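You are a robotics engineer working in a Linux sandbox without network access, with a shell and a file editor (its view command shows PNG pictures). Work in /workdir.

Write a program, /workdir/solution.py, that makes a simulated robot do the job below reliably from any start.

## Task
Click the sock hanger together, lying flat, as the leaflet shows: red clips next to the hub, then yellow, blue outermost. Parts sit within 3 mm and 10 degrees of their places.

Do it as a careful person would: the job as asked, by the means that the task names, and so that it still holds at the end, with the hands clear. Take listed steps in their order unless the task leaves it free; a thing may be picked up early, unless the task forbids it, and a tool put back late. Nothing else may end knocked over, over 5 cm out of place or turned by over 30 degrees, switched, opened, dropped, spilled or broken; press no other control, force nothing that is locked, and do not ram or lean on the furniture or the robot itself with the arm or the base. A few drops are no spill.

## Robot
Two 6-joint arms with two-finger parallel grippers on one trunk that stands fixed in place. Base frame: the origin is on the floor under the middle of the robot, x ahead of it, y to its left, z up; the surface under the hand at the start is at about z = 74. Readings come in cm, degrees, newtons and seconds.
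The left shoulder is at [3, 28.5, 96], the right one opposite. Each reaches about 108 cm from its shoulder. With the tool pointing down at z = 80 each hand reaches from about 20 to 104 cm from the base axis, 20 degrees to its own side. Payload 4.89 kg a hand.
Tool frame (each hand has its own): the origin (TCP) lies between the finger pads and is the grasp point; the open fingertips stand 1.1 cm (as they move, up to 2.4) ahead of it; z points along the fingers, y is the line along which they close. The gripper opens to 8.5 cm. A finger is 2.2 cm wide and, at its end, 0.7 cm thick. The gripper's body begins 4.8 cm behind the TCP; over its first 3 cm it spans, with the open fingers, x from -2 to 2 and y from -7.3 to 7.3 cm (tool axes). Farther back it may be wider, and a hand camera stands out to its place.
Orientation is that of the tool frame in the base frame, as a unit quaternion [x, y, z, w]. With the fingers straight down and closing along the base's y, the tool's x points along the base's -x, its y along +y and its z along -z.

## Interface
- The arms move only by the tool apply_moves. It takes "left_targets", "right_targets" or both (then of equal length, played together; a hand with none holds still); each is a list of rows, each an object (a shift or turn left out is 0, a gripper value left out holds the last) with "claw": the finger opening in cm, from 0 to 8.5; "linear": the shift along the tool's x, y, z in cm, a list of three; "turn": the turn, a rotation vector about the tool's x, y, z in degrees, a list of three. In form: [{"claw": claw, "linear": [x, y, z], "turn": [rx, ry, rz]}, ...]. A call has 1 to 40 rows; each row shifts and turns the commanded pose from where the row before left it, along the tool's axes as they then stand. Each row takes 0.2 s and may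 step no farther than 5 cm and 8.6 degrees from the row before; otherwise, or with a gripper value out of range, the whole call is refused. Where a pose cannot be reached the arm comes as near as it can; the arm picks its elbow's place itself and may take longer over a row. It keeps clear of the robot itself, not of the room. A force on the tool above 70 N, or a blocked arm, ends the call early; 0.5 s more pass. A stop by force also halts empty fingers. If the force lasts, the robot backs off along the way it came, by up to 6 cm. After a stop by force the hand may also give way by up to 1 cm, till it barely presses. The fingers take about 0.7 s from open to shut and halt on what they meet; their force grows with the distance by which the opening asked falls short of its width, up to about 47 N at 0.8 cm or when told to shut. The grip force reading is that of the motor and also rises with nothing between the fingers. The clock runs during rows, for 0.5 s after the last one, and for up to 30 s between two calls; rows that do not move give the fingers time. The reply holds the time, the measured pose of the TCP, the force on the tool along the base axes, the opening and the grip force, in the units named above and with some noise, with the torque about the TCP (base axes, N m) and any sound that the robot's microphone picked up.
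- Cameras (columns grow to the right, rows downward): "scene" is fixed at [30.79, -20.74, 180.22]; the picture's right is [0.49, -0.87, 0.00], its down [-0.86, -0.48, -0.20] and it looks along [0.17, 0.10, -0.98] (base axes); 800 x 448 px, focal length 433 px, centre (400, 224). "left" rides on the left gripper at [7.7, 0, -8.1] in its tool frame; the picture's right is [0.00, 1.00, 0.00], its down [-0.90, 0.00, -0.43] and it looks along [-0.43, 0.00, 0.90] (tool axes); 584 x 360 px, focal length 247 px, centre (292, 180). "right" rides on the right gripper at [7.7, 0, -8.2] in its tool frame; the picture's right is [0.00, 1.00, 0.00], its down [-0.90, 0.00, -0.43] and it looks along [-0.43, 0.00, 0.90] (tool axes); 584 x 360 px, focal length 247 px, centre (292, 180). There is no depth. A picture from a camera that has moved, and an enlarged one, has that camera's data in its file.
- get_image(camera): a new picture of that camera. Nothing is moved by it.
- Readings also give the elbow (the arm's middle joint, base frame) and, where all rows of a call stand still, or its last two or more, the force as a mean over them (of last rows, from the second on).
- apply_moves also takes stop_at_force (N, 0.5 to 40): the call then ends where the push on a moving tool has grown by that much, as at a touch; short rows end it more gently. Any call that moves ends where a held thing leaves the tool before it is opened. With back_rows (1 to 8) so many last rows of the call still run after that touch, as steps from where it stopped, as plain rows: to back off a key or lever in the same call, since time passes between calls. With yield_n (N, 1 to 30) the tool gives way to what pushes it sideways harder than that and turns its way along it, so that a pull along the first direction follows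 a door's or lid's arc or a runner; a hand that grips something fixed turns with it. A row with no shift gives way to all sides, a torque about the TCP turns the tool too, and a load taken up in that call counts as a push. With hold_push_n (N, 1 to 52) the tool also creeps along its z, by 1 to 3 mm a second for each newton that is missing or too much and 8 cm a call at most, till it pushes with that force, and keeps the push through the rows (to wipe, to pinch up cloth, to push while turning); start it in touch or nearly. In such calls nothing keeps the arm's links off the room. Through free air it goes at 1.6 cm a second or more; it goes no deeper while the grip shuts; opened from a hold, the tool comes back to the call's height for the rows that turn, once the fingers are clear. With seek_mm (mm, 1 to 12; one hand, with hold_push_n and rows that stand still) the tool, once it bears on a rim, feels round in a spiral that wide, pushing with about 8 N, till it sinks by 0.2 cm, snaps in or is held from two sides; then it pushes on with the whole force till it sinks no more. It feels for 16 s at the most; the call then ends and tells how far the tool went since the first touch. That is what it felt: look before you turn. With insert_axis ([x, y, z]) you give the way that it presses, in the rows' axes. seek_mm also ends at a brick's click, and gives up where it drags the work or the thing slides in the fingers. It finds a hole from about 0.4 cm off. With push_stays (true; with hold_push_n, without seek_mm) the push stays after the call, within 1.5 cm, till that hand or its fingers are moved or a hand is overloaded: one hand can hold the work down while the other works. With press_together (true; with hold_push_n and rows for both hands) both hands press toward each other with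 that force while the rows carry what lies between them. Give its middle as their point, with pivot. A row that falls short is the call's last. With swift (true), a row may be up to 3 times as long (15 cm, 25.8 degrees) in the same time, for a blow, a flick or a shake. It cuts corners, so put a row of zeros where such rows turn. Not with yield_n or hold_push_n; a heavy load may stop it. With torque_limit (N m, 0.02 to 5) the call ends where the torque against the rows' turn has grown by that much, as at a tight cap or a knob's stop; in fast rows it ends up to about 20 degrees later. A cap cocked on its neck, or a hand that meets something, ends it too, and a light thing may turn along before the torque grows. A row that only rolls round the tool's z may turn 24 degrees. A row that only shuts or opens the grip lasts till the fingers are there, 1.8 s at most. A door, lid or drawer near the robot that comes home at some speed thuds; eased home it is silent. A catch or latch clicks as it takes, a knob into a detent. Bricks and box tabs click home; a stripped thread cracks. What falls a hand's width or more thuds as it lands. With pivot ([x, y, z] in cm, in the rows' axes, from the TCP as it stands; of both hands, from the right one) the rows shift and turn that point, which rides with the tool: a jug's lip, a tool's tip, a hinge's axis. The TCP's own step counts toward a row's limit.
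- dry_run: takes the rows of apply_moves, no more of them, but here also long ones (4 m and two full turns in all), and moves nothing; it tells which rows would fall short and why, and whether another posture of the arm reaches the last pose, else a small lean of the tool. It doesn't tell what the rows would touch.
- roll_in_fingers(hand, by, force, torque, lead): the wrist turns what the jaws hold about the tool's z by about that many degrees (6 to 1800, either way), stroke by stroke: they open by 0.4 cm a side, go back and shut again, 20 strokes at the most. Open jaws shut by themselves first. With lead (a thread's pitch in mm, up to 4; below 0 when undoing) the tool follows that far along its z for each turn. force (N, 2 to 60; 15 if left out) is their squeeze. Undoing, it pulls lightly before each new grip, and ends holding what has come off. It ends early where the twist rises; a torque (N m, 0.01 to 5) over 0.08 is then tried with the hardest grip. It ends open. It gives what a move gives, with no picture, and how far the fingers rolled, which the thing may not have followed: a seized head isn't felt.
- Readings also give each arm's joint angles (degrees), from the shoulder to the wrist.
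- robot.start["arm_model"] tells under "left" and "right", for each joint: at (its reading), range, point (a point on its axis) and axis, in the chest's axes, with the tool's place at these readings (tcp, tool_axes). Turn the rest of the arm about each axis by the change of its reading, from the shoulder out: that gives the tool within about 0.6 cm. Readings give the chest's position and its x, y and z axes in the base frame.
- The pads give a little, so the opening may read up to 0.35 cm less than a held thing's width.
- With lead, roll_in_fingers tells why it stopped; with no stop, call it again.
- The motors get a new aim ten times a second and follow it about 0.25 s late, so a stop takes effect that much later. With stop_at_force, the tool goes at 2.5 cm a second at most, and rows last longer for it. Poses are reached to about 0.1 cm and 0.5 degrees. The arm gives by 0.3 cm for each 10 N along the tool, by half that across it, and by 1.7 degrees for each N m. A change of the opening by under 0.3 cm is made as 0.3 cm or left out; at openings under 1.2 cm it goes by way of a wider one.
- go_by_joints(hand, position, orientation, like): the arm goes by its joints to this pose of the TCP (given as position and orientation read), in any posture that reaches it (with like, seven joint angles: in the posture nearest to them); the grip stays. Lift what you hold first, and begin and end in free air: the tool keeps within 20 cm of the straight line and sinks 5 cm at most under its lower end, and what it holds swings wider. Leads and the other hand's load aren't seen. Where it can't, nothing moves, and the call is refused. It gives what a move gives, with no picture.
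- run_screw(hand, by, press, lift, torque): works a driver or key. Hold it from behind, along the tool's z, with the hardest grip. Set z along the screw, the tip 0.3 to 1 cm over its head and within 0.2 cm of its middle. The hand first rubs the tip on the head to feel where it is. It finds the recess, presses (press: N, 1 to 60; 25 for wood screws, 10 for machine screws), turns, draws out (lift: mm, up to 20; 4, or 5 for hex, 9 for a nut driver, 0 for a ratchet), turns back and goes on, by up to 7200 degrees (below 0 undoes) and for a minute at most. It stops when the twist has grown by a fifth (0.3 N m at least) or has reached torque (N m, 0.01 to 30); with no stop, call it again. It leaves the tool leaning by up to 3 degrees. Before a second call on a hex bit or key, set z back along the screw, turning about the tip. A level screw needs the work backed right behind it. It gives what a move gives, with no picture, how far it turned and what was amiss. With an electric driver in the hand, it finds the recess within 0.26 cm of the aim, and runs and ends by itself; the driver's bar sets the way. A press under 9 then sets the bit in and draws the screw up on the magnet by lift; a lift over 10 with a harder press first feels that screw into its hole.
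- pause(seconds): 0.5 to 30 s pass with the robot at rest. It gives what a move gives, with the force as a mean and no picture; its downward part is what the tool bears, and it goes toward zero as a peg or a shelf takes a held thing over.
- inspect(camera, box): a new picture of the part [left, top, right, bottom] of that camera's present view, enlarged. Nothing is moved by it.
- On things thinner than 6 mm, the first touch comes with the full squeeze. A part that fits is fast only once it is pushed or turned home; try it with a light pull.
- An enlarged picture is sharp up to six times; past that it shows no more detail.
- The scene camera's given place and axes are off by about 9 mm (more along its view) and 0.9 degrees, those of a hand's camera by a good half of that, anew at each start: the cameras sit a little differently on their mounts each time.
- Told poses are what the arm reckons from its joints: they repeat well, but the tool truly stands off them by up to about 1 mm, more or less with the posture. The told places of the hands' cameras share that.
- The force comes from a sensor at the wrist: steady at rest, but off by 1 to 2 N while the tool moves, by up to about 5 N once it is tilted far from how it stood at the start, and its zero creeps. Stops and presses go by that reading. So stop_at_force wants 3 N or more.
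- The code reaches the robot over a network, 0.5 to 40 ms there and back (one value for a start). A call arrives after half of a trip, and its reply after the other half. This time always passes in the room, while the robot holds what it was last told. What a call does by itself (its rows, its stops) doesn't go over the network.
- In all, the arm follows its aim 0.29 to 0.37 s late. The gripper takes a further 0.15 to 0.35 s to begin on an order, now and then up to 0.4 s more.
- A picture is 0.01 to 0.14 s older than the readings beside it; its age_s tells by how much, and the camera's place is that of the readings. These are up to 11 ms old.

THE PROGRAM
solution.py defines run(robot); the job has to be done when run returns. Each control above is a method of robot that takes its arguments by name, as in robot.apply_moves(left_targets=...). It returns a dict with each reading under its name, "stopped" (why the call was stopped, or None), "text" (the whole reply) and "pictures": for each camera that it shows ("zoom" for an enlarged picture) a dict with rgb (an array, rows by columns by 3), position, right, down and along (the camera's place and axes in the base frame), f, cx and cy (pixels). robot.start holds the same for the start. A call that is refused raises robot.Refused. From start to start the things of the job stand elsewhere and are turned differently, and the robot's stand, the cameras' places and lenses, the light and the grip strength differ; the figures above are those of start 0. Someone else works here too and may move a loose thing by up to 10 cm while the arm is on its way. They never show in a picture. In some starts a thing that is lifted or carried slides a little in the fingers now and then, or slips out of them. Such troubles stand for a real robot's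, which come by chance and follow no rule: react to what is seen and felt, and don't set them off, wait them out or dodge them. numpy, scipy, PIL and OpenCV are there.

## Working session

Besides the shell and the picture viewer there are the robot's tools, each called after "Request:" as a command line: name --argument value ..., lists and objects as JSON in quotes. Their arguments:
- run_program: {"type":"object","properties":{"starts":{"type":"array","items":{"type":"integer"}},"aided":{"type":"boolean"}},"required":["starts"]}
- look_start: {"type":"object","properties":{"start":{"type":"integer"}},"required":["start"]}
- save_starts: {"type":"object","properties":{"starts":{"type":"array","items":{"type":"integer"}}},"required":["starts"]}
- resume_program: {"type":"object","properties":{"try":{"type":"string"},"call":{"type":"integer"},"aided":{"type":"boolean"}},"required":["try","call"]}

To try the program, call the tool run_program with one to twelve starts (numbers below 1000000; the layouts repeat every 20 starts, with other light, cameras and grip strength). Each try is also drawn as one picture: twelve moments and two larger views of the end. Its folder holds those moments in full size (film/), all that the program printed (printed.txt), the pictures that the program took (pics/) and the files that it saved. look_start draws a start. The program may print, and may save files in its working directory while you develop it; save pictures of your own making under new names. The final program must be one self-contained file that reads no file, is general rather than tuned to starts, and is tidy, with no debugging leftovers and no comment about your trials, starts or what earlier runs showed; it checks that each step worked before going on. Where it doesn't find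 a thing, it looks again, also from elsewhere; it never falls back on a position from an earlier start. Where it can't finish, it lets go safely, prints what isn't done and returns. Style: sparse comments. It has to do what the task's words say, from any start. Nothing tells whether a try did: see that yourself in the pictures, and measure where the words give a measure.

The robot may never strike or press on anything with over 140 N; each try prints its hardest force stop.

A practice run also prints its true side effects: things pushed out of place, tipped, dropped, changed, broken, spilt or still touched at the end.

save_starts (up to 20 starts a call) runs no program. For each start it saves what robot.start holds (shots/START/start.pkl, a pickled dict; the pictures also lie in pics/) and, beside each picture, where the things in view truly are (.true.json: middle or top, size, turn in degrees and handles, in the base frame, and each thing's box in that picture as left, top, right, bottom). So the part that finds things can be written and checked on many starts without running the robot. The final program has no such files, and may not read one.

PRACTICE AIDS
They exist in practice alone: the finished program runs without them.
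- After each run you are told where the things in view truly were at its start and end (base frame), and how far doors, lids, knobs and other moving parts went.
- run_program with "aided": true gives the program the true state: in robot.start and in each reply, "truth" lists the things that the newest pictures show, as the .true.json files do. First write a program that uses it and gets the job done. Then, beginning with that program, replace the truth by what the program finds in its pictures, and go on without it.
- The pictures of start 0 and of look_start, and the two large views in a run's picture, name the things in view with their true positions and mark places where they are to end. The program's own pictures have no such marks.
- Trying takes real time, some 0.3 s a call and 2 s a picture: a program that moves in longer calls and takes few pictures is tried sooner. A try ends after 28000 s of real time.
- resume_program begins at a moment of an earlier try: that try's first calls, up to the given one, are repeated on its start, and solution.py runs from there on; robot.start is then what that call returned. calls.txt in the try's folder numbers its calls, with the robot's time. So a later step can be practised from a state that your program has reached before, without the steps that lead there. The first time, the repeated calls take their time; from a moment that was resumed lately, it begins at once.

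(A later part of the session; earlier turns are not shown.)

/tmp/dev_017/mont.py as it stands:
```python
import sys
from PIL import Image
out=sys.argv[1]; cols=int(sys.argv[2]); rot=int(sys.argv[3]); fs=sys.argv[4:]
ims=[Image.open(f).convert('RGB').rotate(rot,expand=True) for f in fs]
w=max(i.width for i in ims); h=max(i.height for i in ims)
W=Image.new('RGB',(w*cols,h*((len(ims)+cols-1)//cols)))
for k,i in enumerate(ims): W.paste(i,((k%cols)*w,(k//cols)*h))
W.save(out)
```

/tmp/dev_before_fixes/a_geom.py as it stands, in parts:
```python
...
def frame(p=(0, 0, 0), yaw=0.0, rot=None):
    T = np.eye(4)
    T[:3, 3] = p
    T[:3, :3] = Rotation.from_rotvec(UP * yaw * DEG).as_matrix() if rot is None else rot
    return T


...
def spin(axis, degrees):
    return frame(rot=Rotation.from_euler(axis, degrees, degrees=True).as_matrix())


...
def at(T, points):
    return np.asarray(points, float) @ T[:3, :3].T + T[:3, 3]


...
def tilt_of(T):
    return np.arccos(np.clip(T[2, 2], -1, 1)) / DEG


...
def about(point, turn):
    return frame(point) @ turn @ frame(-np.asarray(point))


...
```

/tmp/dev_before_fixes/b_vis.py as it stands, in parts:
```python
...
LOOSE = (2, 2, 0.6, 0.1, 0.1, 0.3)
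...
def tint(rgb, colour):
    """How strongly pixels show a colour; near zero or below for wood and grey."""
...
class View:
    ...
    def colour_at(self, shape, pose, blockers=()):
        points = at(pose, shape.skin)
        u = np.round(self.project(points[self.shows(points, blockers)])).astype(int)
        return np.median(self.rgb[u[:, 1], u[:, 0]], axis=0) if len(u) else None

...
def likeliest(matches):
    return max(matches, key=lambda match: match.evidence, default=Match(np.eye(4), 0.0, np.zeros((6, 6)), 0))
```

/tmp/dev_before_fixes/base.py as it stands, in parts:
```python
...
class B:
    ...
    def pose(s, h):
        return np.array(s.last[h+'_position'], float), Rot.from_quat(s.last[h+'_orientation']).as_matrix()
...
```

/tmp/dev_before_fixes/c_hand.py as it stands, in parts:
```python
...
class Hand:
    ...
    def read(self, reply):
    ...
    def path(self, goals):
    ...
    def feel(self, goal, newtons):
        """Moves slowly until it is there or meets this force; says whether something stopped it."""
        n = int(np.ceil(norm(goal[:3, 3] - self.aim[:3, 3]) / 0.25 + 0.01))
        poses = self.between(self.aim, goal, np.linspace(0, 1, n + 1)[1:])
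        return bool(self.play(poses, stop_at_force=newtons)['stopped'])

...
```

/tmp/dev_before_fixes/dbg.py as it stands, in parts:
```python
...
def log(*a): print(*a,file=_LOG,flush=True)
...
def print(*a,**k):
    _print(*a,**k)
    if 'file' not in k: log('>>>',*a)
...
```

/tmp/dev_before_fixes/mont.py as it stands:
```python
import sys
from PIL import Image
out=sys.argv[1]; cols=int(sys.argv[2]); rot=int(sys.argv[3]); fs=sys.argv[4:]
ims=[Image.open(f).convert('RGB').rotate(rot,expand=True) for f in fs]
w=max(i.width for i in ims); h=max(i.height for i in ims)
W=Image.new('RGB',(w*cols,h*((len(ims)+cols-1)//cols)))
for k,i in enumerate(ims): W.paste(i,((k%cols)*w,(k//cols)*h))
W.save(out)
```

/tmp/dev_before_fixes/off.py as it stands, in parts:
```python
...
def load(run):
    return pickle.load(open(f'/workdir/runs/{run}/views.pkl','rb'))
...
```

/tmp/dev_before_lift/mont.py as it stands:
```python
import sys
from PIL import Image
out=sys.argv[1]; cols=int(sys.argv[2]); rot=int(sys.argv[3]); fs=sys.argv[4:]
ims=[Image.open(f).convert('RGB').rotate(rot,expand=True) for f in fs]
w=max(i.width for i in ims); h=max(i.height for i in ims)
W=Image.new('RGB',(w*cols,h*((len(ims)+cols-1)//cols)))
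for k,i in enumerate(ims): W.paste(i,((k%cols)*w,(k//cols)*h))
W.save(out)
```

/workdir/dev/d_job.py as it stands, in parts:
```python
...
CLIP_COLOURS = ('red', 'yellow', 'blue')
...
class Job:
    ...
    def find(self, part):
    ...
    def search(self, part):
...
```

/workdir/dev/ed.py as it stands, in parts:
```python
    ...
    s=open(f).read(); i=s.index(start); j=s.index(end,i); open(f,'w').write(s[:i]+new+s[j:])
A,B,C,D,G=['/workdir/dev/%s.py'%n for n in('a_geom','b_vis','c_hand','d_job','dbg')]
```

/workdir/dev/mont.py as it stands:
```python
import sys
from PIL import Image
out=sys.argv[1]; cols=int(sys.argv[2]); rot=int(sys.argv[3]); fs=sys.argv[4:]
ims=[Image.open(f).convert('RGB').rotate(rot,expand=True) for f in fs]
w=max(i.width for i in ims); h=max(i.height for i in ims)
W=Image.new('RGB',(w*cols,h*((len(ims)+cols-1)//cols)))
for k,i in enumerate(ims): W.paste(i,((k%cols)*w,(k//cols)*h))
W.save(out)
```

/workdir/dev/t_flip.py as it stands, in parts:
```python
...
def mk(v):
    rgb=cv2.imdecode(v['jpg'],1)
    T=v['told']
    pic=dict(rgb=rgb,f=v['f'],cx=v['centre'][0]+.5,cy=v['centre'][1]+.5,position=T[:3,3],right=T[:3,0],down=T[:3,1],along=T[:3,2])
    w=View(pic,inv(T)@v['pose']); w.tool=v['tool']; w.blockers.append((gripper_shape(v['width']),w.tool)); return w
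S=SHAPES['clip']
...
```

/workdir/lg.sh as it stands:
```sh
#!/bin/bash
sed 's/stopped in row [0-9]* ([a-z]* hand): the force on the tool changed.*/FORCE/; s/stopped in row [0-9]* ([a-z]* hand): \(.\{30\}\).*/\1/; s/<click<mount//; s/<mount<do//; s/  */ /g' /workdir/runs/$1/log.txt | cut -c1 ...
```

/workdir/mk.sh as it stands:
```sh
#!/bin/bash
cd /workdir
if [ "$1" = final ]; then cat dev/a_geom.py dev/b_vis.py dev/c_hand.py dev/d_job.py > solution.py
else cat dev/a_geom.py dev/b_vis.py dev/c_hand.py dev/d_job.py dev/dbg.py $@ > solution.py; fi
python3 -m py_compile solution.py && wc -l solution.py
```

```bash
cd /workdir; grep -c "did not click" runs/026_*/log.txt | tr '\n' ' '; echo; W=160 ./lg.sh 026_start12 | grep -n "MOUNTED" ; W=160 ./lg.sh 026_start12 | grep -B24 -m1 "did not click"
```

```text
runs/026_start1/log.txt:1 runs/026_start12/log.txt:54 runs/026_start13/log.txt:1 runs/026_start15/log.txt:0 runs/026_start17/log.txt:0 runs/026_start22/log.txt:0 runs/026_start27/log.txt:0 runs/026_start5/log.txt:1 runs/026_start7/log.txt:0 runs/026_start9/log.txt:0 
169:MOUNTED right arm real 349
201:MOUNTED left arm real 423
234:MOUNTED hook real 488
258:MOUNTED cover real 541
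290:MOUNTED red clip of the right arm real 613
436:MOUNTED red clip of the left arm real 919
695:MOUNTED yellow clip of the right arm real 1421
728:MOUNTED yellow clip of the left arm real 1491
1327:MOUNTED blue clip of the right arm real 2576
 t344 r feel<thread<thread [56.57 6.61 76.97] yaw 13 miss [0.05 0.03 0.44] F [0. 0.4 0.8] w 1.8 FORCE
 THREAD True above seat [-0.00 0.06 0.14 | 0.4 0.0 -0.2]
 t345 r let_go<click<click [56.57 6.61 76.97] yaw 13 miss [0. 0. 0.] F [-0.1 0.2 0.4] w 2.75 
 t347 r move<let_go<click [56.52 6.58 82.89] yaw 13 miss [-0.05 -0.03 -0.08] F [0.1 0. 0.2] w 2.75 
 ov144 on_seat clip score 0.93 n 235 moved [-0.01 0.07 0.20 | 1.5 -0.1 -0.2] at [59.81 7.38 74.19] yaw -77.2 tilt 1.5
 ov145 on_seat left arm score 0.86 n 102 moved [-0.01 0.03 -0.00 | -0.0 -0.0 -0.1] at [61.68 2.68 73.98] yaw -77.1 tilt 0.0
 CHECK red clip of the left arm True
 t349 r move<travel<click [59.8 7.32 78.96] yaw 13 miss [ 0.02 -0.06 0.01] F [-0.2 -0.2 0.4] w 0.0 
 t351 r feel<click<click [59.84 7.37 77.8 ] yaw 13 miss [ 0.06 -0.01 0.55] F [0.3 0.3 0.1] w 0.0 FORCE
 t352 r press<click<click [59.84 7.37 77.79] yaw 13 miss [0. 0. 0.24] F [-1. -0.3 4.1] w 0.0 
 t353 r press<click<click [59.84 7.38 77.79] yaw 13 miss [0. 0.01 0.49] F [-2.7 -1.6 10.4] w 0.0 
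 t354 r press<click<click [59.84 7.38 77.78] yaw 13 miss [0. 0.01 0.73] F [-1.1 -1.5 13.9] w 0.0 
 t354 r press<click<click [59.83 7.38 77.77] yaw 13 miss [-0.01 0.01 0.97] F [-2.7 -3. 20.5] w 0.0 
 t355 r press<click<click [59.83 7.38 77.77] yaw 13 miss [-0.01 0.01 1.22] F [-4.2 -4. 24.5] w 0.0 
 t356 r press<click<click [59.83 7.38 77.77] yaw 13 miss [-0.01 0.01 1.47] F [-6.3 -5.3 31.1] w 0.0 
 t357 r press<click<click [59.84 7.39 77.76] yaw 13 miss [0. 0.02 1.71] F [-7.3 -6.1 34.9] w 0.0 
 t358 r press<click<click [59.84 7.4 77.76] yaw 13 miss [0. 0.03 1.96] F [-9.1 -7.4 41.2] w 0.0 
 t358 r press<click<click [59.85 7.41 77.75] yaw 13 miss [0.01 0.04 2.2 ] F [-10.3 -8.4 45.8] w 0.0 
 t359 r press<click<click [59.86 7.41 77.75] yaw 13 miss [0.02 0.04 2.45] F [-12.2 -6.9 52.1] w 0.0 
 t361 r move<click<click [59.73 7.36 82.52] yaw 13 miss [-0.05 -0.02 -0.03] F [-0.1 0. 0.1] w 0.0 
 t363 r grip<click<click [59.73 7.37 82.52] yaw 13 miss [-0.04 -0. -0.02] F [-0.1 0. -0.1] w 5.98 
 ov146 on_seat clip score 0.87 n 212 moved [-0.04 0.13 0.21 | 3.1 0.3 0.1] at [59.9 7.45 74.2 ] yaw -77.0 tilt 3.1
 ov147 on_seat left arm score 0.74 n 185 moved [-0.00 0.03 -0.00 | 0.1 -0.1 -0.4] at [61.71 2.69 73.99] yaw -77.5 tilt 0.1
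 CHECK red clip of the left arm True
>>> Trying again: the red clip of the left arm did not click
```

```bash
cd /workdir; for s in 026_start12 026_start1 026_start13 026_start5 025_start24; do echo $s; W=160 ./lg.sh $s | grep -A1 "feel.* w 0.0" | grep -v "calibrate\|draw_clear\|^--" | sed 's/.*\(feel\|press\|move\).*miss \[\([^]]*\)\].*/\1 \2/' | awk '{printf "%s:%s ", substr($1,1,1), $4}' | cut -c1-900; echo; done
```

```text
026_start12
f:0.43 p:0.24 f:0.45 p:0.23 f:0.42 p:0.24 f:0.55 p:0.24 f:0.55 p:0.24 f:0.54 p:0.24 f:0.57 p:0.24 f:0.47 p:0.24 f:0.55 p:0.24 f:0.53 p:0.25 f:0.55 p:0.25 f:0.55 p:0.24 f:0.54 p:0.24 f:0.56 p:0.24 f:0.47 p:0.24 f:0.45 p:0.24 f:0.54 p:0.24 f:0.53 p:0.24 f:0.54 p:0.25 f:0.53 p:0.24 f:0.53 p:0.24 f:0.54 p:0.24 f:0.55 p:0.25 f:0.53 p:0.25 f:0.53 p:0.24 f:0.54 p:0.25 f:0.53 p:0.24 f:0.52 p:0.24 f:0.52 p:0.24 f:0.47 p:0.23 f:0.53 p:0.24 f:0.51 p:0.25 f:0.5 p:0.25 f:0.52 p:0.25 f:0.51 p:0.24 f:0.52 p:0.24 f:0.52 p:0.24 f:0.52 p:0.24 f:0.52 p:0.25 f:0.51 p:0.24 f:0.51 p:0.24 f:0.5 p:0.25 f:0.5 p:0.24 f:0.53 p:0.24 f:0.52 p:0.24 f:0.52 p:0.24 f:0.52 p:0.24 f:0.51 p:0.25 f:0.52 p:0.24 f:0.51 p:0.24 f:0.52 p:0.24 f:0.54 p:0.24 f:0.51 p:0.25 f:0.52 p:0.24 f:0.53 p:0.25 f:0.52 p:0.24 f:0.52 p:0.24 f:0.5 p:0.25 f:0.52 p:0.25 f:0.49 p:0.25 f:0.53 p:0.24 

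026_start1
f:0.44 p:0.24 f:0.54 p:0.24 f:0.52 p:0.24 

026_start13
f:0.55 p:0.24 

026_start5
f:0.44 p:0.24 f:0.55 p:0.23 

025_start24
f:0.44 p:0.25 f:0.44 p:0.23 f:0.54 p:0.24 
```

```bash
cd /workdir; cat > dev/t_press.py <<'EOF'
import re,glob,sys
for f in sorted(glob.glob('runs/0[12]*/log.txt')):
    L=open(f).read().splitlines(); out=[]
    for i,l in enumerate(L):
        if re.search(r' [lr] feel(<click\S*)? ',l) and ' w 0.0' in l:
            seat=next((x for x in L[i::-1][:8] if 'on_seat' in x and 'moved' in x and re.search(r'on_seat (clip|hook|cover|right arm|left arm)',x) and L[L.index(x)-1].find('on_seat')<0),None)
            if not seat: continue
            j=i+1
            while ' press' in L[j]: j+=1
            F=re.search(r'F \[([^\]]*)\]',L[j-1])[1].split()
            kind=re.search(r'on_seat (\w+)',seat)[1]; mv=re.search(r'moved \[([^\]]*)\]',seat)[1].replace('| ','').split()
            out.append((kind,mv,'snap' in ' '.join(L[i:j+2]),F,re.search(r'yaw (\S+)',l)[1],l.split()[1]))
    k=0
    for kind,mv,ok,F,yaw,h in out:
        if kind!='clip': continue
        k+=1
        if k<=14: print(f.split('/')[1],h,kind,' '.join(mv),'OK ' if ok else 'NO ',' '.join(F),'yaw',yaw)
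EOF
python3 dev/t_press.py
```

```text
014_start21 r clip -0.01 -0.01 0.16 1.3 -0.8 -0.0 OK  -7.9 -1.7 24.8 yaw 24
014_start4 r clip 0.01 0.09 0.22 1.3 -0.1 0.0 OK  -4.7 -3.1 20.7 yaw 4
014_start4 r clip 0.04 0.05 0.21 1.3 -0.5 -0.3 OK  -3.8 -4.4 17.2 yaw 7
014_start4 r clip -0.01 0.05 0.25 1.0 -0.6 -0.2 OK  -3.8 -2.2 19.6 yaw 4
014_start4 r clip 0.02 0.06 0.24 1.2 -0.9 -0.3 OK  -3. -4.4 21. yaw 7
014_start4 r clip 0.00 0.01 0.20 1.0 -0.3 -0.1 OK  -4.8 -2.5 19.9 yaw 4
014_start4 r clip -0.01 0.06 0.20 1.2 -0.7 0.0 OK  -5.1 -6.3 25.2 yaw 7
014_start6 r clip -0.02 -0.00 0.21 1.2 0.2 -0.4 NO  -12.9 -5.1 58.1 yaw -26
014_start6 r clip 0.02 0.07 0.18 1.3 0.3 0.2 OK  -3. -3.8 20.8 yaw -26
014_start6 r clip 0.04 0.06 0.17 1.6 -0.1 -0.0 OK  -7.2 -5.3 28.3 yaw -26
014_start6 r clip 0.01 0.02 0.21 1.3 -0.0 0.2 OK  -11. -3.9 50. yaw -26
014_start6 r clip 0.02 0.06 0.19 1.2 -0.9 -0.3 OK  -0.5 -0.9 11.2 yaw -27
014_start6 r clip -0.02 0.10 0.17 1.5 -0.1 -0.0 OK  -5.6 -2.9 22.8 yaw -26
014_start6 r clip 0.06 0.03 0.19 1.2 -0.6 0.1 OK  -4.3 -3.7 20.8 yaw -26
016_start15 r clip -0.06 -0.02 0.18 2.2 0.2 -0.4 NO  -13.7 -12.6 55.8 yaw 5
016_start19 l clip -0.02 -0.03 0.21 0.2 -1.4 0.2 NO  -8.8 5.1 52.6 yaw 21
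016_start19 l clip -0.03 -0.01 0.16 0.2 0.4 0.0 NO  -9.5 4.8 52.5 yaw 21
016_start19 l clip 0.02 0.11 0.14 0.4 0.2 0.4 NO  -9.7 4.7 53.4 yaw 21
016_start24 r clip -0.00 -0.04 0.18 1.3 -0.6 0.3 OK  -4.8 -4.9 22.9 yaw 14
016_start6 r clip -0.02 0.04 0.17 1.5 -0.1 0.1 OK  -6.2 -0.9 24.5 yaw -25
016_start6 r clip -0.03 0.03 0.19 1.4 -0.1 0.1 OK  -4.1 -4. 28.4 yaw -26
016_start6 r clip 0.05 0.05 0.18 1.2 -0.4 -0.3 OK  -3.8 -2.2 13.6 yaw -26
016_start6 r clip -0.02 0.02 0.18 1.3 -0.8 -0.1 OK  -4.6 -3.8 17.7 yaw -26
016_start6 r clip -0.01 0.06 0.18 1.3 -0.4 -0.1 NO  -15.7 -5.2 55.5 yaw -25
016_start6 r clip -0.02 0.03 0.14 1.4 -0.5 0.0 OK  -2.9 0.2 19.7 yaw -26
016_start6 r clip -0.01 0.04 0.18 1.3 -0.4 0.1 OK  -4.2 -1.2 22.9 yaw -26
024_start15 r clip -0.02 -0.02 0.18 1.2 -0.7 0.1 NO  -13.8 -12.2 56.1 yaw 7
024_start24 r clip 0.03 -0.03 0.13 0.1 0.2 -0.6 NO  0.4 1. 3. yaw 3
024_start401 r clip 0.07 0.04 0.17 0.9 -0.5 -0.3 OK  -6.3 -5.7 29. yaw 30
025_start24 l clip -0.02 0.03 0.20 1.2 0.0 0.0 NO  -14.4 4.6 58.5 yaw 4
026_start1 r clip 0.04 -0.08 0.18 1.9 -0.4 -0.0 NO  -14.1 -7.3 53.3 yaw 28
026_start1 r clip -0.05 0.02 0.17 1.5 -0.8 -0.1 OK  0.3 -0.7 4.6 yaw 27
026_start12 r clip -0.06 -0.02 0.20 1.6 0.1 -0.3 OK  -5.7 -3.2 23.2 yaw 13
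026_start12 r clip -0.01 0.07 0.20 1.5 -0.1 -0.2 NO  -12.2 -6.9 52.1 yaw 13
026_start12 l clip 0.05 0.08 0.23 1.0 0.0 -0.2 NO  -14.8 4.5 55.9 yaw 12
026_start12 l clip 0.03 -0.03 0.24 0.8 -0.1 0.0 NO  -15.2 5.1 55.5 yaw 13
026_start12 l clip 0.00 0.09 0.22 1.0 -0.1 0.3 OK  -7.3 4.6 26.1 yaw 13
026_start12 r clip -0.01 -0.00 0.22 0.7 -0.0 0.1 NO  -14.2 -6.4 56.2 yaw 12
026_start12 r clip -0.07 0.06 0.23 1.1 -0.3 0.5 NO  -14.3 -5.9 56.1 yaw 12
026_start12 r clip -0.05 0.01 0.23 0.9 -0.3 0.3 NO  -15.8 -6.6 55.8 yaw 11
026_start12 r clip -0.03 0.09 0.25 0.8 -0.1 0.2 NO  -15.2 -6.2 55.5 yaw 11
026_start12 r clip -0.02 0.06 0.24 1.0 0.0 0.1 NO  -16.1 -4.1 55.1 yaw 11
026_start12 r clip -0.06 0.07 0.25 0.9 -0.3 0.2 NO  -16.7 -4. 55.1 yaw 10
026_start12 r clip -0.03 0.11 0.23 0.9 -0.1 0.2 OK  -5.7 -2.2 20.9 yaw 10
026_start12 r clip -0.03 0.00 0.24 1.1 -0.7 -0.3 OK  -4.9 -5.2 31.4 yaw 11
026_start12 r clip -0.02 0.02 0.17 1.1 -0.8 -0.2 NO  -6. -0.5 56.3 yaw 10
026_start13 r clip 0.04 -0.03 0.22 1.3 -0.4 -0.1 NO  -11.4 -7.4 54.5 yaw 32
026_start5 l clip -0.03 0.11 0.20 1.3 -0.7 0.2 NO  -14.1 7.7 56. yaw -11
```

```bash
cd /workdir; cat > dev/t_press2.py <<'EOF'
import re,glob,collections
stat=collections.defaultdict(list)
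for f in sorted(glob.glob('runs/0[12]*/log.txt')):
    L=open(f).read().splitlines(); run=f.split('/')[1]
    if run=='026_start12': continue
    for i,l in enumerate(L):
        if 'THREAD True' not in l: continue
        kind=next(re.search(r'held (\w+)',x)[1] for x in L[i::-1] if 'thread held' in x)
        j=i+1
        while j<len(L) and not L[j].startswith(('>>>','MOUNTED')): j+=1
        seg=L[i:j]
        g=[x for x in seg if ' press' in x and ' w 0.0' not in x]; c=[x for x in seg if ' press' in x and ' w 0.0' in x]
        F=lambda s:max([float(re.search(r'F \[([^\]]*)\]',x)[1].split()[2]) for x in s],default=0)
        gs=any('snap' in x for x in seg if ' w 0.0' not in x and 'grip' not in x); cs=any('snap' in x for x in seg) and not gs
        stat[kind,'grip' if g else '-','snap' if gs else '-','closed' if c else '-','snap' if cs else '-'].append((run,round(F(g)),round(F(c))))
for k,v in sorted(stat.items()):
    print(k,len(v),'maxF grip',max(x[1] for x in v),v if len(v)<14 else '')
EOF
python3 dev/t_press2.py
```

```text
('clip', '-', '-', 'closed', '-') 9 maxF grip 0 [('014_start6', 0, 58), ('016_start19', 0, 53), ('016_start19', 0, 52), ('016_start6', 0, 56), ('024_start15', 0, 56), ('025_start24', 0, 58), ('026_start1', 0, 53), ('026_start13', 0, 54), ('026_start5', 0, 56)]
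('clip', '-', '-', 'closed', 'snap') 22 maxF grip 0 
('clip', 'grip', '-', 'closed', '-') 3 maxF grip 55 [('016_start15', 55, 56), ('016_start19', 53, 53), ('024_start24', 54, 46)]
('clip', 'grip', 'snap', '-', '-') 442 maxF grip 36 
('cover', 'grip', 'snap', '-', '-') 84 maxF grip 26 
('hook', '-', '-', 'closed', 'snap') 8 maxF grip 0 [('014_start22', 0, 24), ('014_start4', 0, 25), ('014_start6', 0, 33), ('016_start6', 0, 34), ('026_start17', 0, 37), ('026_start27', 0, 40), ('026_start5', 0, 35), ('026_start9', 0, 37)]
('hook', 'grip', 'snap', '-', '-') 76 maxF grip 54 
('left', '-', '-', 'closed', 'snap') 6 maxF grip 0 [('013_start19', 0, 32), ('014_start4', 0, 21), ('014_start6', 0, 23), ('016_start24', 0, 22), ('016_start6', 0, 24), ('025_start24', 0, 20)]
('left', 'grip', '-', 'closed', 'snap') 1 maxF grip 53 [('013_start21', 53, 30)]
('left', 'grip', 'snap', '-', '-') 93 maxF grip 52 
('right', '-', '-', 'closed', 'snap') 8 maxF grip 0 [('013_start21', 0, 20), ('013_start27', 0, 35), ('014_start4', 0, 20), ('014_start6', 0, 32), ('016_start6', 0, 31), ('023_start404', 0, 24), ('025_start24', 0, 31), ('026_start1', 0, 24)]
('right', 'grip', 'snap', '-', '-') 93 maxF grip 40 
```

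```bash
cd /workdir; W=160 ./lg.sh 026_start5 | awk '/SABOTAGE dropped yellow clip of the left/{f=1} f' | grep -v "score 0.[0-5]" | head -60
```

```text
SABOTAGE dropped yellow clip of the left arm at 0.97
 t975 r let_go<keep_hold<thread [61.67 2.72 80.88] yaw -11 miss [0. 0. 0.] F [-1.3 0.1 -0.4] w 2.88 
 t977 r move<let_go<keep_hold [61.64 2.67 86.87] yaw -11 miss [-0.03 -0.06 -0.01] F [-1.2 -0.2 -0.9] w 2.88 
>>> Trying again: the yellow clip of the left arm slipped out
 t979 r move<travel<search [56.42 -2.99 89.95] yaw 0 miss [ 0.07 -0.03 -0.04] F [-1.1 0.1 -0.2] w 8.48 
 ov513 recognise joined score 0.70 n 1645 moved [-0.12 0.13 -0.14 | -0.7 0.3 0.2] at [59.37 -2.96 74.15] yaw -100.8 tilt 0.8
 t989 r move<travel<park [ 44.91 -50.06 105.88] yaw 0 miss [-0.09 -0.06 -0.11] F [-1.1 0.2 -0.5] w 8.48 
 t994 l move<travel<search [56.07 3.21 89.96] yaw 0 miss [-0.02 0.01 0. ] F [-0.6 -0.3 -0.2] w 8.51 
 ov516 recognise clip score 0.62 n 290 moved [-0.25 -0.34 0.63 | 2.4 2.0 -0.4] at [61.15 6. 74.89] yaw -30.4 tilt 3.1
 ov517 recognise clip score 0.62 n 290 moved [-0.25 -0.34 0.63 | 2.4 2.0 -0.4] at [61.15 6. 74.89] yaw -30.4 tilt 3.1
 ov518 recognise clip score 0.62 n 304 moved [-0.25 -0.34 0.80 | 8.8 1.9 -1.9] at [61.16 5.99 74.91] yaw -32.1 tilt 2.1
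 ov519 recognise clip score 0.79 n 292 moved [-0.47 -0.32 0.05 | -0.2 2.6 2.3] at [60.99 6.16 75.46] yaw -27.5 tilt 10.1
 ov520 recognise clip score 0.62 n 207 moved [0.06 -0.01 -1.11 | 3.1 5.6 -1.3] at [62.09 5.83 73.54] yaw -30.7 tilt 14.7
 ov532 recognise clip score 0.91 n 292 moved [0.52 -0.49 -1.45 | -10.2 2.6 -2.8] at [60.84 6. 76.87] yaw 178.3 tilt 169.4
 ov533 recognise clip score 0.78 n 289 moved [0.40 -0.52 -0.94 | -14.5 2.2 -0.6] at [61.04 6.11 76.56] yaw -158.2 tilt 174.9
 ov534 recognise clip score 0.92 n 292 moved [0.53 -0.30 -0.34 | -0.8 2.9 -2.7] at [60.82 5.99 76.89] yaw 177.2 tilt 168.9
 t1000 l move<travel<pick [59.35 2.13 82.2 ] yaw -27 miss [-0. 0.01 0.04] F [ 0.2 -0.1 0. ] w 8.51 
 ov537 measure clip score 0.90 n 288 moved [0.26 -0.00 -0.47 | 0.0 0.1 -0.0] at [60.8 6.03 76.9 ] yaw 177.9 tilt 168.9
 ov538 measure clip score 0.76 n 279 moved [0.12 -0.06 -0.24 | -0.8 -0.4 -0.4] at [60.94 6.18 75.51] yaw -27.4 tilt 10.3
>>> Trying again: the yellow clip of the left arm is not where it was
 t1007 l move<travel<park [ 45.03 50.02 105.93] yaw -0 miss [ 0.03 0.02 -0.03] F [-0.4 0.3 -0.4] w 8.51 
 t1012 r move<travel<search [56.44 -2.93 90.04] yaw 0 miss [0.07 0.03 0.05] F [-1.2 -0.2 -0.4] w 8.48 
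 ov539 recognise joined score 0.71 n 1644 moved [-0.14 0.11 -0.14 | -0.8 0.3 0.2] at [59.36 -2.94 74.14] yaw -100.8 tilt 0.8
 t1022 r move<travel<park [ 44.88 -50.02 105.89] yaw 0 miss [-0.12 -0.02 -0.1 ] F [-1.4 0.5 -0.5] w 8.48 
 t1028 l move<travel<search [56.69 3.45 89.9 ] yaw -0 miss [-0.01 0.03 -0.06] F [-0.7 0.3 -0.4] w 8.51 
 ov546 recognise clip score 0.62 n 208 moved [0.06 -0.05 -1.09 | 2.8 3.1 -1.2] at [62.05 5.81 73.55] yaw -30.7 tilt 17.1
 ov547 recognise clip score 0.62 n 247 moved [0.19 0.09 -1.34 | 2.9 -0.2 -4.8] at [62.13 5.52 73.18] yaw -32.5 tilt 21.4
 ov551 recognise clip score 0.79 n 292 moved [-0.28 -0.34 -0.19 | -0.3 -17.1 2.5] at [60.94 6.19 75.51] yaw -27.3 tilt 10.5
 ov558 recognise clip score 0.91 n 292 moved [0.55 -0.48 -1.46 | -10.2 2.6 -2.7] at [60.82 6.02 76.88] yaw 178.5 tilt 169.5
 ov559 recognise clip score 0.64 n 300 moved [0.29 -0.33 -0.57 | -7.2 2.1 2.2] at [61.2 6.16 76.17] yaw 81.2 tilt 176.6
 ov560 recognise clip score 0.91 n 292 moved [0.56 -0.30 -0.35 | -0.8 2.9 -2.7] at [60.8 6.01 76.9 ] yaw 177.6 tilt 168.9
 t1034 l move<travel<pick [59.3 2.19 82.18] yaw -27 miss [-0.02 0.05 0.02] F [-0.2 0.8 -0.6] w 8.51 
 ov563 measure clip score 0.91 n 287 moved [0.23 0.03 -0.45 | 0.0 0.0 0.0] at [60.81 6.06 76.88] yaw 177.8 tilt 169.0
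 ov564 measure clip score 0.77 n 278 moved [0.13 -0.07 -0.25 | -0.9 -0.5 -0.5] at [60.96 6.21 75.48] yaw -27.5 tilt 10.0
>>> Trying again: the yellow clip of the left arm is not where it was
 t1040 l move<travel<park [ 44.95 50.05 105.96] yaw -0 miss [-0.05 0.05 0. ] F [-0.7 -0.1 -0.6] w 8.51 
 t1046 r move<travel<search [56.45 -2.91 90.01] yaw 0 miss [0.09 0.03 0.02] F [-1.3 0.1 -0.1] w 8.48 
 ov565 recognise joined score 0.70 n 1644 moved [-0.14 0.11 -0.14 | -0.8 0.3 0.2] at [59.36 -2.94 74.14] yaw -100.8 tilt 0.8
 t1056 r move<travel<park [ 44.81 -49.99 105.93] yaw -0 miss [-0.19 0.01 -0.06] F [-1.3 0.4 -0.7] w 8.48 
 t1061 l move<travel<search [56.63 3.42 89.92] yaw -0 miss [-0.03 -0.02 -0.04] F [-0.6 0.3 -0.4] w 8.51 
 ov568 recognise clip score 0.63 n 290 moved [-0.28 -0.32 0.63 | 3.2 2.0 0.0] at [61.14 6.03 74.88] yaw -30.0 tilt 3.8
 ov569 recognise clip score 0.63 n 290 moved [-0.28 -0.32 0.63 | 3.2 2.0 0.0] at [61.14 6.03 74.88] yaw -30.0 tilt 3.8
 ov573 recognise clip score 0.60 n 247 moved [0.21 0.08 -1.35 | 2.6 -0.1 -4.8] at [62.14 5.51 73.18] yaw -32.6 tilt 21.3
 ov584 recognise clip score 0.90 n 292 moved [0.53 -0.48 -1.44 | -10.1 2.6 -2.7] at [60.84 6.01 76.85] yaw 178.8 tilt 169.6
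 ov585 recognise clip score 0.64 n 303 moved [0.27 -0.33 -0.57 | -7.2 2.1 2.2] at [61.22 6.15 76.16] yaw 81.3 tilt 176.6
 ov586 recognise clip score 0.91 n 292 moved [0.54 -0.30 -0.33 | -0.8 2.9 -2.7] at [60.82 6. 76.88] yaw 177.6 tilt 169.0
 t1067 l move<travel<pick [59.36 2.14 82.17] yaw -27 miss [0.02 0.01 0.01] F [-0.7 1.1 0.2] w 8.51 
 ov589 measure clip score 0.91 n 288 moved [0.25 0.03 -0.46 | -0.0 0.0 -0.0] at [60.79 6.05 76.9 ] yaw 177.8 tilt 169.0
 ov590 measure clip score 0.76 n 278 moved [0.12 -0.06 -0.24 | -0.8 -0.4 -0.4] at [60.94 6.2 75.51] yaw -27.4 tilt 10.2
>>> Trying again: the yellow clip of the left arm is not where it was
 t1074 l move<travel<park [ 44.9 50. 105.95] yaw 0 miss [-0.1 0. -0.01] F [-0.8 -0.1 0. ] w 8.51 
 t1079 r move<travel<search [56.35 -2.94 90.04] yaw -0 miss [-0.01 0. 0.05] F [-1.3 0.4 -0.4] w 8.48 
 ov591 recognise joined score 0.71 n 1646 moved [-0.14 0.10 -0.14 | -0.7 0.3 0.2] at [59.35 -2.94 74.15] yaw -100.8 tilt 0.8
 t1089 r move<travel<park [ 45.09 -50.09 105.93] yaw 0 miss [ 0.09 -0.09 -0.06] F [-1.2 0.4 -0.1] w 8.48 
 t1094 l move<travel<search [56.65 3.47 89.85] yaw 0 miss [-0.03 0.05 -0.11] F [-0.7 1. 0. ] w 8.51 
 ov598 recognise clip score 0.60 n 208 moved [0.06 -0.03 -1.09 | 3.4 3.3 -1.2] at [62.07 5.82 73.56] yaw -30.6 tilt 17.1
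 ov599 recognise clip score 0.60 n 248 moved [0.21 0.10 -1.34 | 2.5 -0.3 -4.9] at [62.15 5.52 73.18] yaw -32.6 tilt 21.6
 ov610 recognise clip score 0.91 n 292 moved [0.55 -0.48 -1.45 | -10.2 2.6 -2.8] at [60.82 6.02 76.87] yaw 178.4 tilt 169.5
 ov611 recognise clip score 0.66 n 288 moved [0.30 -0.36 -0.63 | -8.6 2.0 1.7] at [61.18 6.15 76.23] yaw 41.6 tilt 177.7
 ov612 recognise clip score 0.91 n 292 moved [0.56 -0.29 -0.34 | -0.8 2.9 -2.7] at [60.81 6.01 76.89] yaw 177.5 tilt 168.9
```

```bash
cd /workdir; ./mk.sh final >/dev/null; cat > /tmp/t.py <<'EOF'
import sys; sys.path.insert(0,'/workdir/dev'); sys.argv=['x']
from t_flip import *
V={v['n']:v for v in pickle.load(open('runs/026_start5/views.pkl','rb'))}
v=V[535]; w=mk(v); t=v['table']
c=[w.find(S,frame((60.8,6.03,76.9),a)@spin('x',b)@spin('y',180),0.2,(0,),LOOSE) for a in (-27,) for b in (-11,11)]
m=likeliest(c); f=w.find(S,m.pose@about(S.middle,spin('y',180)),spread=LOOSE)
for k in (m,f):
    rgb=w.colour_at(S,k.pose)
    print(k.score,k.count,tilt_of(k.pose),at(k.pose,S.corners)[:,2].min()-t,rgb,[round(float(tint(rgb,c)),2) for c in CLIP_COLOURS])
EOF
python3 /tmp/t.py; cd runs/026_start5; python3 /workdir/dev/mont.py /tmp/m.png 2 0 ov534_*.jpg ov537_*.jpg ov538_*.jpg ov513_*.jpg
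```

```text
0.9075342465753424 292 168.79269171621934 0.46147191250571495 [136.5  86.5  34.5] [-0.01, -0.14, -0.64]
0.7663230240549829 291 10.293629105130158 0.31316296549792355 [216.5 187.5  67.5] [-0.38, 0.32, -0.99]
```

View /tmp/m.png

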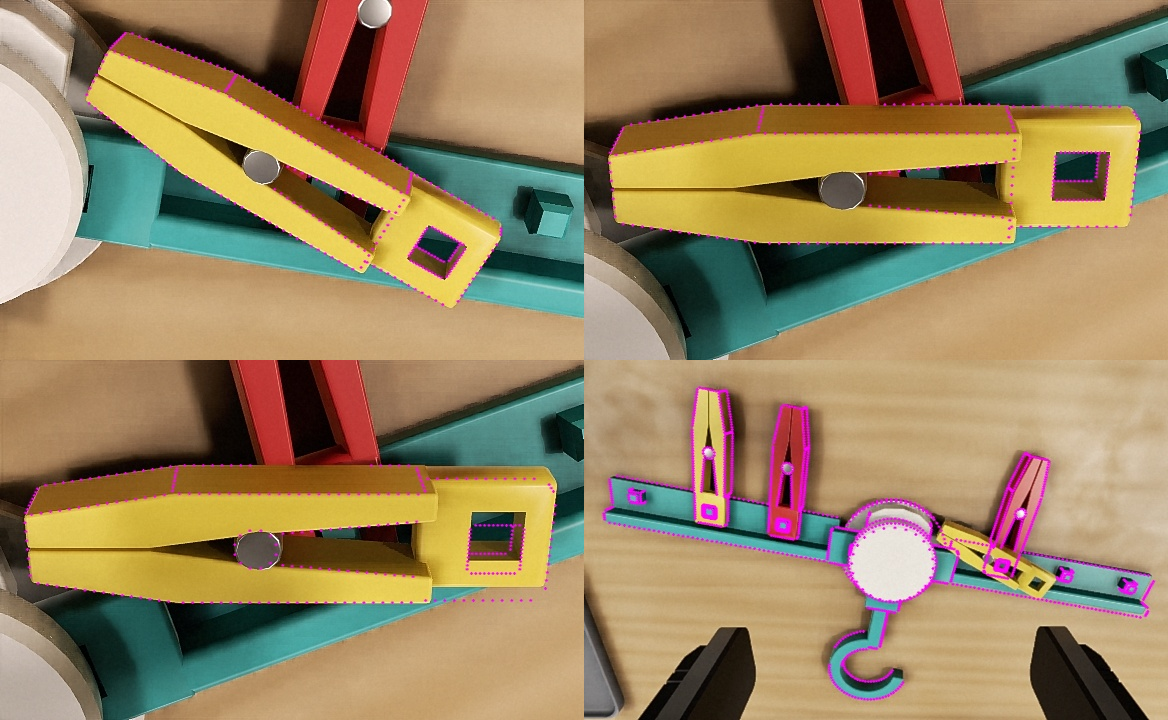

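```bash
cd /workdir; W=160 ./lg.sh 026_start7 | awk '/survey lost/{n++} n>=2' | grep -v "recognise.*score 0.[0-5]" | head -48
```

```text
survey lost ['left arm']
 t161 r move<travel<park [ 44.89 -50.05 105.9 ] yaw 0 miss [-0.11 -0.05 -0.09] F [-0.1 -0.3 0.8] w 8.52 
 t167 l move<travel<mount [43.85 2.34 79.48] yaw -0 miss [-0.13 0.03 0.12] F [-0.9 -0.3 0.4] w 0.0 
 t169 l feel [43.93 2.33 78.47] yaw -0 miss [-0.05 0.02 2.11] F [-0.5 -0.6 0.9] w 0.0 FORCE
 t173 l mount<do<run [41.41 1.32 78.45] yaw 16 miss [-0.01 -0.11 -0.02] F [0.6 1.1 4.4] w 0.0 
 t175 l move [41.37 1.4 84.22] yaw 16 miss [-0.04 0.08 -0.23] F [0. 0.1 0. ] w 0.0 
SABOTAGE shoved [-2.5 -0.9 0. ] 16
 t179 l move<travel<pick [51.59 41.46 82.91] yaw -3 miss [ 0.09 0. -0.22] F [-0.5 0.3 0.1] w 3.6 
 ov094 measure right arm score 0.54 n 291 moved [0.19 0.03 -0.00 | 0.0 -0.0 0.6] at [52.67 41.14 74.47] yaw 177.6 tilt 0.0
 ov095 measure right arm score 0.56 n 294 moved [-0.12 0.04 0.00 | 0.0 0.1 0.3] at [52.97 41.11 73.98] yaw 177.3 tilt 0.1
 ov096 measure right arm score 0.58 n 293 moved [0.06 0.07 0.16 | -0.0 0.3 0.3] at [52.79 41.09 74.29] yaw 177.3 tilt 1.6
>>> Trying again: the right arm is not where it was
 t184 l move<travel<search [40.9 2.39 89.83] yaw -0 miss [-0.08 0.08 -0.15] F [-0.3 0.4 0.1] w 8.47 
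 ov097 recognise hub score 0.93 n 308 moved [0.27 0.06 -0.27 | 0.0 -0.0 -92.1] at [41.52 1.31 74.01] yaw -92.1 tilt 0.0
 t188 l move<travel<search [42.64 41.79 89.89] yaw -0 miss [ 0.06 -0.02 -0.09] F [-0.8 -0.4 0.5] w 8.47 
 ov098 recognise right arm score 0.66 n 353 moved [14.85 -0.54 0.14 | 1.4 0.3 179.5] at [38.22 41.85 74.42] yaw -2.8 tilt 0.9
 ov099 recognise right arm score 0.66 n 353 moved [14.85 -0.54 0.14 | 1.4 0.3 179.5] at [38.22 41.85 74.42] yaw -2.8 tilt 0.9
 ov100 recognise right arm score 0.64 n 388 moved [14.84 -0.59 -1.20 | 15.5 3.1 178.9] at [38.1 41.9 74.15] yaw -2.9 tilt 5.6
 ov101 recognise right arm score 0.64 n 422 moved [15.07 -0.55 0.82 | -13.1 1.1 179.0] at [38.01 41.86 75.15] yaw -2.8 tilt 3.8
 ov109 recognise right arm score 0.60 n 230 moved [14.52 2.59 0.54 | 18.6 -177.9 -2.1] at [38.34 41.71 74.07] yaw -10.8 tilt 91.3
 ov111 recognise right arm score 0.90 n 241 moved [-0.23 -0.09 0.01 | 0.4 -1.6 0.7] at [53.28 41.1 75.67] yaw -27.8 tilt 178.4
 ov112 recognise right arm score 0.90 n 241 moved [-0.22 -0.09 0.09 | 0.3 -6.0 0.7] at [53.3 41.1 75.66] yaw -29.5 tilt 178.6
 ov113 recognise right arm score 0.93 n 241 moved [0.09 -0.09 0.86 | 0.5 1.6 0.7] at [52.95 41.11 76.04] yaw -19.6 tilt 176.9
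 ov114 mirrored left arm score 0.72 n 234 moved [-0.15 -0.01 -0.02 | -0.5 2.5 -0.1] at [38.53 41.87 75.29] yaw 18.4 tilt 179.5
 t194 l move<travel<pick [52.32 41.26 83.34] yaw -3 miss [ 0.02 0.06 -0.11] F [ 0. -0.6 0.7] w 3.65 
 ov115 measure right arm score 0.73 n 167 moved [-0.20 -0.04 -0.00 | -0.0 -0.0 16.6] at [52.68 41.14 74.48] yaw -3.0 tilt 0.0
 ov116 measure right arm score 0.64 n 166 moved [0.08 0.03 0.00 | 0.0 -0.1 15.5] at [52.97 41.12 73.98] yaw -4.2 tilt 0.1
 ov117 measure right arm score 0.75 n 213 moved [0.02 0.01 0.22 | -0.3 -0.8 0.2] at [52.88 41.13 75.94] yaw -8.5 tilt 176.1
>>> Trying again: the right arm lies another way up
 t196 l move<travel<pick [54.03 41.12 83.39] yaw -3 miss [ 0.05 0.05 -0.09] F [-0.4 0. 0.1] w 3.65 
 ov118 measure right arm score 0.37 n 371 moved [-0.02 -0.00 -0.00 | 0.0 0.1 0.1] at [52.67 41.14 74.47] yaw -2.9 tilt 0.1
 ov119 measure right arm score 0.33 n 371 moved [0.20 -0.01 0.01 | -0.0 -0.1 -0.6] at [52.88 41.13 73.98] yaw -3.6 tilt 0.1
 ov120 measure right arm score 0.37 n 371 moved [-0.01 -0.01 -0.02 | -0.2 0.2 0.2] at [52.67 41.13 74.46] yaw -2.9 tilt 0.2
>>> Trying again: the right arm is not where it was
 t201 l move<travel<search [38.44 1.28 89.89] yaw -0 miss [-0.08 -0.03 -0.09] F [ 0. -0.4 0.7] w 8.52 
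 ov121 recognise hub score 0.91 n 297 moved [0.27 0.06 -0.26 | -0.1 -0.1 -92.1] at [41.52 1.31 74.01] yaw -92.1 tilt 0.1
 t206 l move<travel<search [56.99 40.54 89.89] yaw -0 miss [ 0.03 0.03 -0.09] F [-0.6 -0.9 0.2] w 8.52 
 t212 l move<travel<search [ 54. 40.42 107.98] yaw -0 miss [ 0.04 -0.09 0. ] F [-0.1 -0.2 0.2] w 8.52 
 ov148 recognise right arm score 0.62 n 185 moved [16.89 -0.74 0.53 | 9.9 -178.7 -4.6] at [38.17 41.56 76.11] yaw -9.8 tilt 92.9
 ov149 recognise right arm score 0.61 n 187 moved [16.81 0.89 0.53 | 18.2 -177.9 -4.4] at [38.2 41.56 75.95] yaw -10.6 tilt 92.8
 ov150 recognise right arm score 0.60 n 203 moved [16.03 -0.36 0.48 | -16.9 -178.7 -1.9] at [39.05 41.58 75.7 ] yaw 3.4 tilt 91.2
 ov151 recognise right arm score 0.67 n 199 moved [16.35 -0.35 0.05 | -1.6 -1.7 -179.4] at [38.71 41.27 75.63] yaw 85.4 tilt 178.5
 ov152 recognise right arm score 0.70 n 222 moved [1.33 0.03 0.63 | -0.1 -1.2 0.5] at [53.72 41.04 75.25] yaw -3.7 tilt 176.6
 ov153 recognise right arm score 0.72 n 194 moved [15.82 -0.37 -0.89 | -17.0 -3.9 -178.5] at [39.13 41.23 76.51] yaw 134.2 tilt 173.3
 ov154 mirrored left arm score 0.79 n 179 moved [0.80 -0.01 0.20 | -0.2 0.6 -0.1] at [38.35 41.79 75.98] yaw -8.7 tilt 175.9
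 t220 l move<travel<park [ 45.05 49.97 105.93] yaw -0 miss [ 0.05 -0.03 -0.05] F [-0.2 -0.6 0.9] w 8.52 
 t225 r move<travel<search [ 4.5880e+01 -6.0000e-02 1.0807e+02] yaw 0 miss [-0.12 -0.06 0.08] F [ 0.3 -1. 0.1] w 8.52 
 ov171 recognise right arm score 0.90 n 368 moved [0.01 -0.15 0.09 | 0.0 -0.5 1.4] at [37.49 36.45 74.38] yaw -3.3 tilt 0.5
```

```bash
cd /workdir; W=160 ./lg.sh 026_start1 | grep -B14 -A3 "passed"; W=160 ./lg.sh 026_start9 | grep -B12 -A8 "another way up" | grep -v "score 0.[0-5]"
```

```text
 THREAD True above seat [-0.08 0.04 0.14 | 0.4 -0.5 -0.0]
 t862 r let_go<click<click [ 67.32 -15.61 76.93] yaw 27 miss [ 0. 0. -0.01] F [ 0.7 -0.2 0.3] w 2.75 
 t864 r move<let_go<click [ 67.37 -15.67 82.88] yaw 27 miss [ 0.06 -0.06 -0.06] F [ 0.4 -0.6 0.2] w 2.75 
 ov367 on_seat clip score 1.00 n 235 moved [-0.05 0.02 0.17 | 1.5 -0.8 -0.1] at [ 70.4 -14.16 74.16] yaw -63.0 tilt 1.7
 ov368 on_seat right arm score 0.99 n 67 moved [-0.08 0.01 -0.00 | -0.1 0.2 0.1] at [64.71 -1.31 73.99] yaw -62.8 tilt 0.2
 CHECK blue clip of the right arm True
 t866 r move<travel<click [ 70.39 -14.18 78.92] yaw 27 miss [-0.02 -0.05 -0.04] F [ 1.3 -0.2 0.3] w 0.0 
 t868 r feel<click<click [ 70.37 -14.14 77.78] yaw 27 miss [-0.04 -0.01 0.52] F [ 1.2 -0.7 1.4] w 0.0 FORCE
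 t869 r press<click<click [ 70.36 -14.15 77.77] yaw 27 miss [-0.01 -0.01 0.24] F [-0.7 -1.5 7.2] w 0.0 
 t870 r press<click<click [ 70.36 -14.15 77.77] yaw 27 miss [-0.01 -0.01 0.49] F [-2.6 -2.1 11.5] w 0.0 
 t871 r press<click<click [ 70.36 -14.15 77.77] yaw 27 miss [-0.01 -0.01 0.74] F [-3.8 -2.6 16.1] w 0.0 
 t872 r press<click<click [ 70.36 -14.14 77.76] yaw 27 miss [-0.01 0. 0.98] F [-5.8 -3. 22.4] w 0.0 
 t873 r press<click<click [ 70.37 -14.14 77.76] yaw 27 miss [0. 0. 1.23] F [-7.3 -3.7 26.3] w 0.0 
 t874 r press<click<click [ 70.37 -14.14 77.75] yaw 27 miss [0. 0. 1.47] F [-9.2 -4.5 33.3] w 0.0 
 t875 r press<click<click [ 70.47 -14.14 77.6 ] yaw 27 miss [0.1 0. 1.57] F [ 0.3 -0.7 4.6] w 0.0 the force on the tool passed i
 t877 r move<click<click [ 70.41 -14.16 82.46] yaw 27 miss [ 0. -0.03 -0.1 ] F [ 0.9 -0.4 0.4] w 0.0 
 t879 r grip<click<click [ 70.41 -14.16 82.45] yaw 27 miss [ 0. -0.02 -0.08] F [ 1. -0.2 0. ] w 6.05 
 ov369 on_seat clip score 1.00 n 191 moved [0.09 0.21 0.04 | 0.6 -1.1 -0.3] at [ 70.64 -14.11 74.04] yaw -63.1 tilt 1.3
 ov287 recognise clip score 0.60 n 229 moved [-0.15 -0.91 -0.96 | -3.0 -3.3 4.4] at [ 64.66 -19.27 76.36] yaw 4.0 tilt 175.5
 ov289 recognise clip score 0.93 n 221 moved [-0.04 -0.76 -0.82 | -4.2 -4.5 3.2] at [ 64.52 -19.19 77.27] yaw 66.7 tilt 165.2
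 t598 r move<travel<pick [ 60.15 -19.32 82.3 ] yaw 96 miss [0.01 0.01 0.02] F [0.3 0.8 0.8] w 8.51 
 ov292 measure clip score 0.64 n 292 moved [-0.10 -0.12 -0.15 | -1.3 1.2 0.4] at [ 64.58 -19.32 76.94] yaw 77.6 tilt 164.2
 ov293 measure clip score 0.95 n 292 moved [-0.07 -0.07 -0.16 | -1.0 0.1 0.4] at [ 64.86 -19.28 75.65] yaw -83.4 tilt 14.8
>>> Trying again: the yellow clip of the right arm lies another way up
 t603 r move<travel<pick [ 62.07 -19.19 84.26] yaw 7 miss [ 0.01 0.05 -0.06] F [-0.6 0.4 0.3] w 3.23 
 ov296 measure clip score 0.99 n 223 moved [-0.03 0.06 -0.11 | -0.5 -0.0 0.2] at [ 64.93 -19.28 75.64] yaw -83.2 tilt 14.4
 ov297 measure clip score 0.94 n 217 moved [0.00 0.00 -0.38 | -2.9 -0.3 -0.0] at [ 64.55 -19.25 77.13] yaw 77.3 tilt 162.7
 t606 r move<pick<click [ 63.18 -19.21 80.3 ] yaw 7 miss [-0.03 0.05 -0.01] F [0.1 0.1 0.7] w 3.23 
 t608 r feel<pick<click [ 63.72 -19.28 78.47] yaw 7 miss [ 0.04 0.01 -0. ] F [0. 0.4 0.4] w 3.23 
 t610 r grip<pick<click [ 63.72 -19.28 78.47] yaw 7 miss [ 0.04 0.01 -0. ] F [-0.5 0.6 0.2] w 1.8 
```

```bash
cd /workdir; W=160 ./lg.sh 026_start7 | awk '/survey lost/{n++} n<2' | grep "arm score\|survey\|calibrated"; grep -h "survey lost \['" runs/02[2-6]*/log.txt | sort | uniq -c
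```

```text
 t8 l move<travel<survey [ 41.99 22.01 107.98] yaw 0 miss [-0.01 0.01 -0.02] F [-0.1 -0.2 0.1] w 8.52 
 ov002 recognise right arm score 0.74 n 389 moved [-0.08 -0.15 0.01 | -0.1 -1.2 1.5] at [37.9 36.2 74.31] yaw -3.1 tilt 1.2
 ov003 mirrored left arm score 0.52 n 407 moved [0.02 0.24 -0.19 | 10.0 -0.6 -0.3] at [52.51 35.63 74.42] yaw -3.3 tilt 10.0
 ov004 recognise right arm score 0.68 n 417 moved [0.03 -0.45 -0.03 | 1.9 0.7 -0.6] at [53.27 40.91 74.27] yaw 177.0 tilt 2.0
 ov005 recognise left arm score 0.91 n 378 moved [-14.45 -0.36 0.26 | 1.8 0.3 179.2] at [53.14 40.81 74.56] yaw -3.2 tilt 1.2
 ov006 mirrored right arm score 0.58 n 389 moved [0.13 0.03 -0.11 | 0.9 0.6 0.5] at [38.7 41.65 74.16] yaw -2.7 tilt 1.2
 t18 l move<travel<survey [ 66.01 22. 107.97] yaw 0 miss [ 0.01 0. -0.03] F [ 0.1 -0.2 -0.1] w 8.52 
 t27 r move<travel<survey [ 41.97 -22.01 108.01] yaw 0 miss [-0.03 -0.01 0.01] F [-0.3 -0.9 0.5] w 8.52 
 t33 r move<travel<survey [ 66.01 -22.06 108.02] yaw 0 miss [ 0.01 -0.06 0.02] F [-0.4 -0.2 0.1] w 8.52 
survey lost []
calibrated left [0.21 -0.35 0.04 | 0.2 0.1 0.2] table 73.98
calibrated right [0.43 0.11 0.78 | -0.3 -0.1 -0.2] table 73.99
 t131 l move<travel<survey [ 41.92 21.95 107.97] yaw 0 miss [-0.08 -0.05 -0.01] F [-0.5 0. 0.3] w 8.52 
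 ov079 recognise right arm score 0.54 n 389 moved [-0.01 -0.11 -0.04 | -0.1 -0.9 -0.8] at [37.48 36.48 74.24] yaw -5.5 tilt 0.9
 ov080 recognise right arm score 0.71 n 417 moved [-0.08 -0.50 -0.23 | 1.5 0.4 -0.7] at [52.88 41.2 74.05] yaw 177.0 tilt 1.5
 ov081 mirrored left arm score 0.48 n 420 moved [-0.21 0.76 0.08 | 1.6 1.6 -1.1] at [38.47 41.2 74.04] yaw 175.9 tilt 3.7
 ov082 recognise left arm score 0.50 n 437 moved [-14.60 -0.10 -0.10 | -1.4 1.1 179.8] at [37.48 36.49 74.18] yaw 175.2 tilt 1.1
 t141 l move<travel<survey [ 65.99 21.99 107.95] yaw 0 miss [-0.01 -0.01 -0.03] F [-0.3 0. 0.5] w 8.52 
 t150 r move<travel<survey [ 42.02 -22.08 107.93] yaw 0 miss [ 0.02 -0.08 -0.06] F [-0.5 -0.8 0.1] w 8.52 
 t156 r move<travel<survey [ 65.97 -22.13 107.96] yaw 0 miss [-0.03 -0.13 -0.03] F [-0.9 -0.4 0.9] w 8.52 
      2 survey lost ['left arm', 'cover', 'red clip of the left arm', 'yellow clip of the left arm', 'blue clip of the right arm', 'blue clip of the left arm']
      3 survey lost ['left arm']
      1 survey lost ['right arm', 'hook']
      3 survey lost ['right arm', 'left arm', 'cover']
     10 survey lost ['right arm', 'left arm']
      8 survey lost ['right arm']
      1 survey lost ['yellow clip of the left arm']
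```

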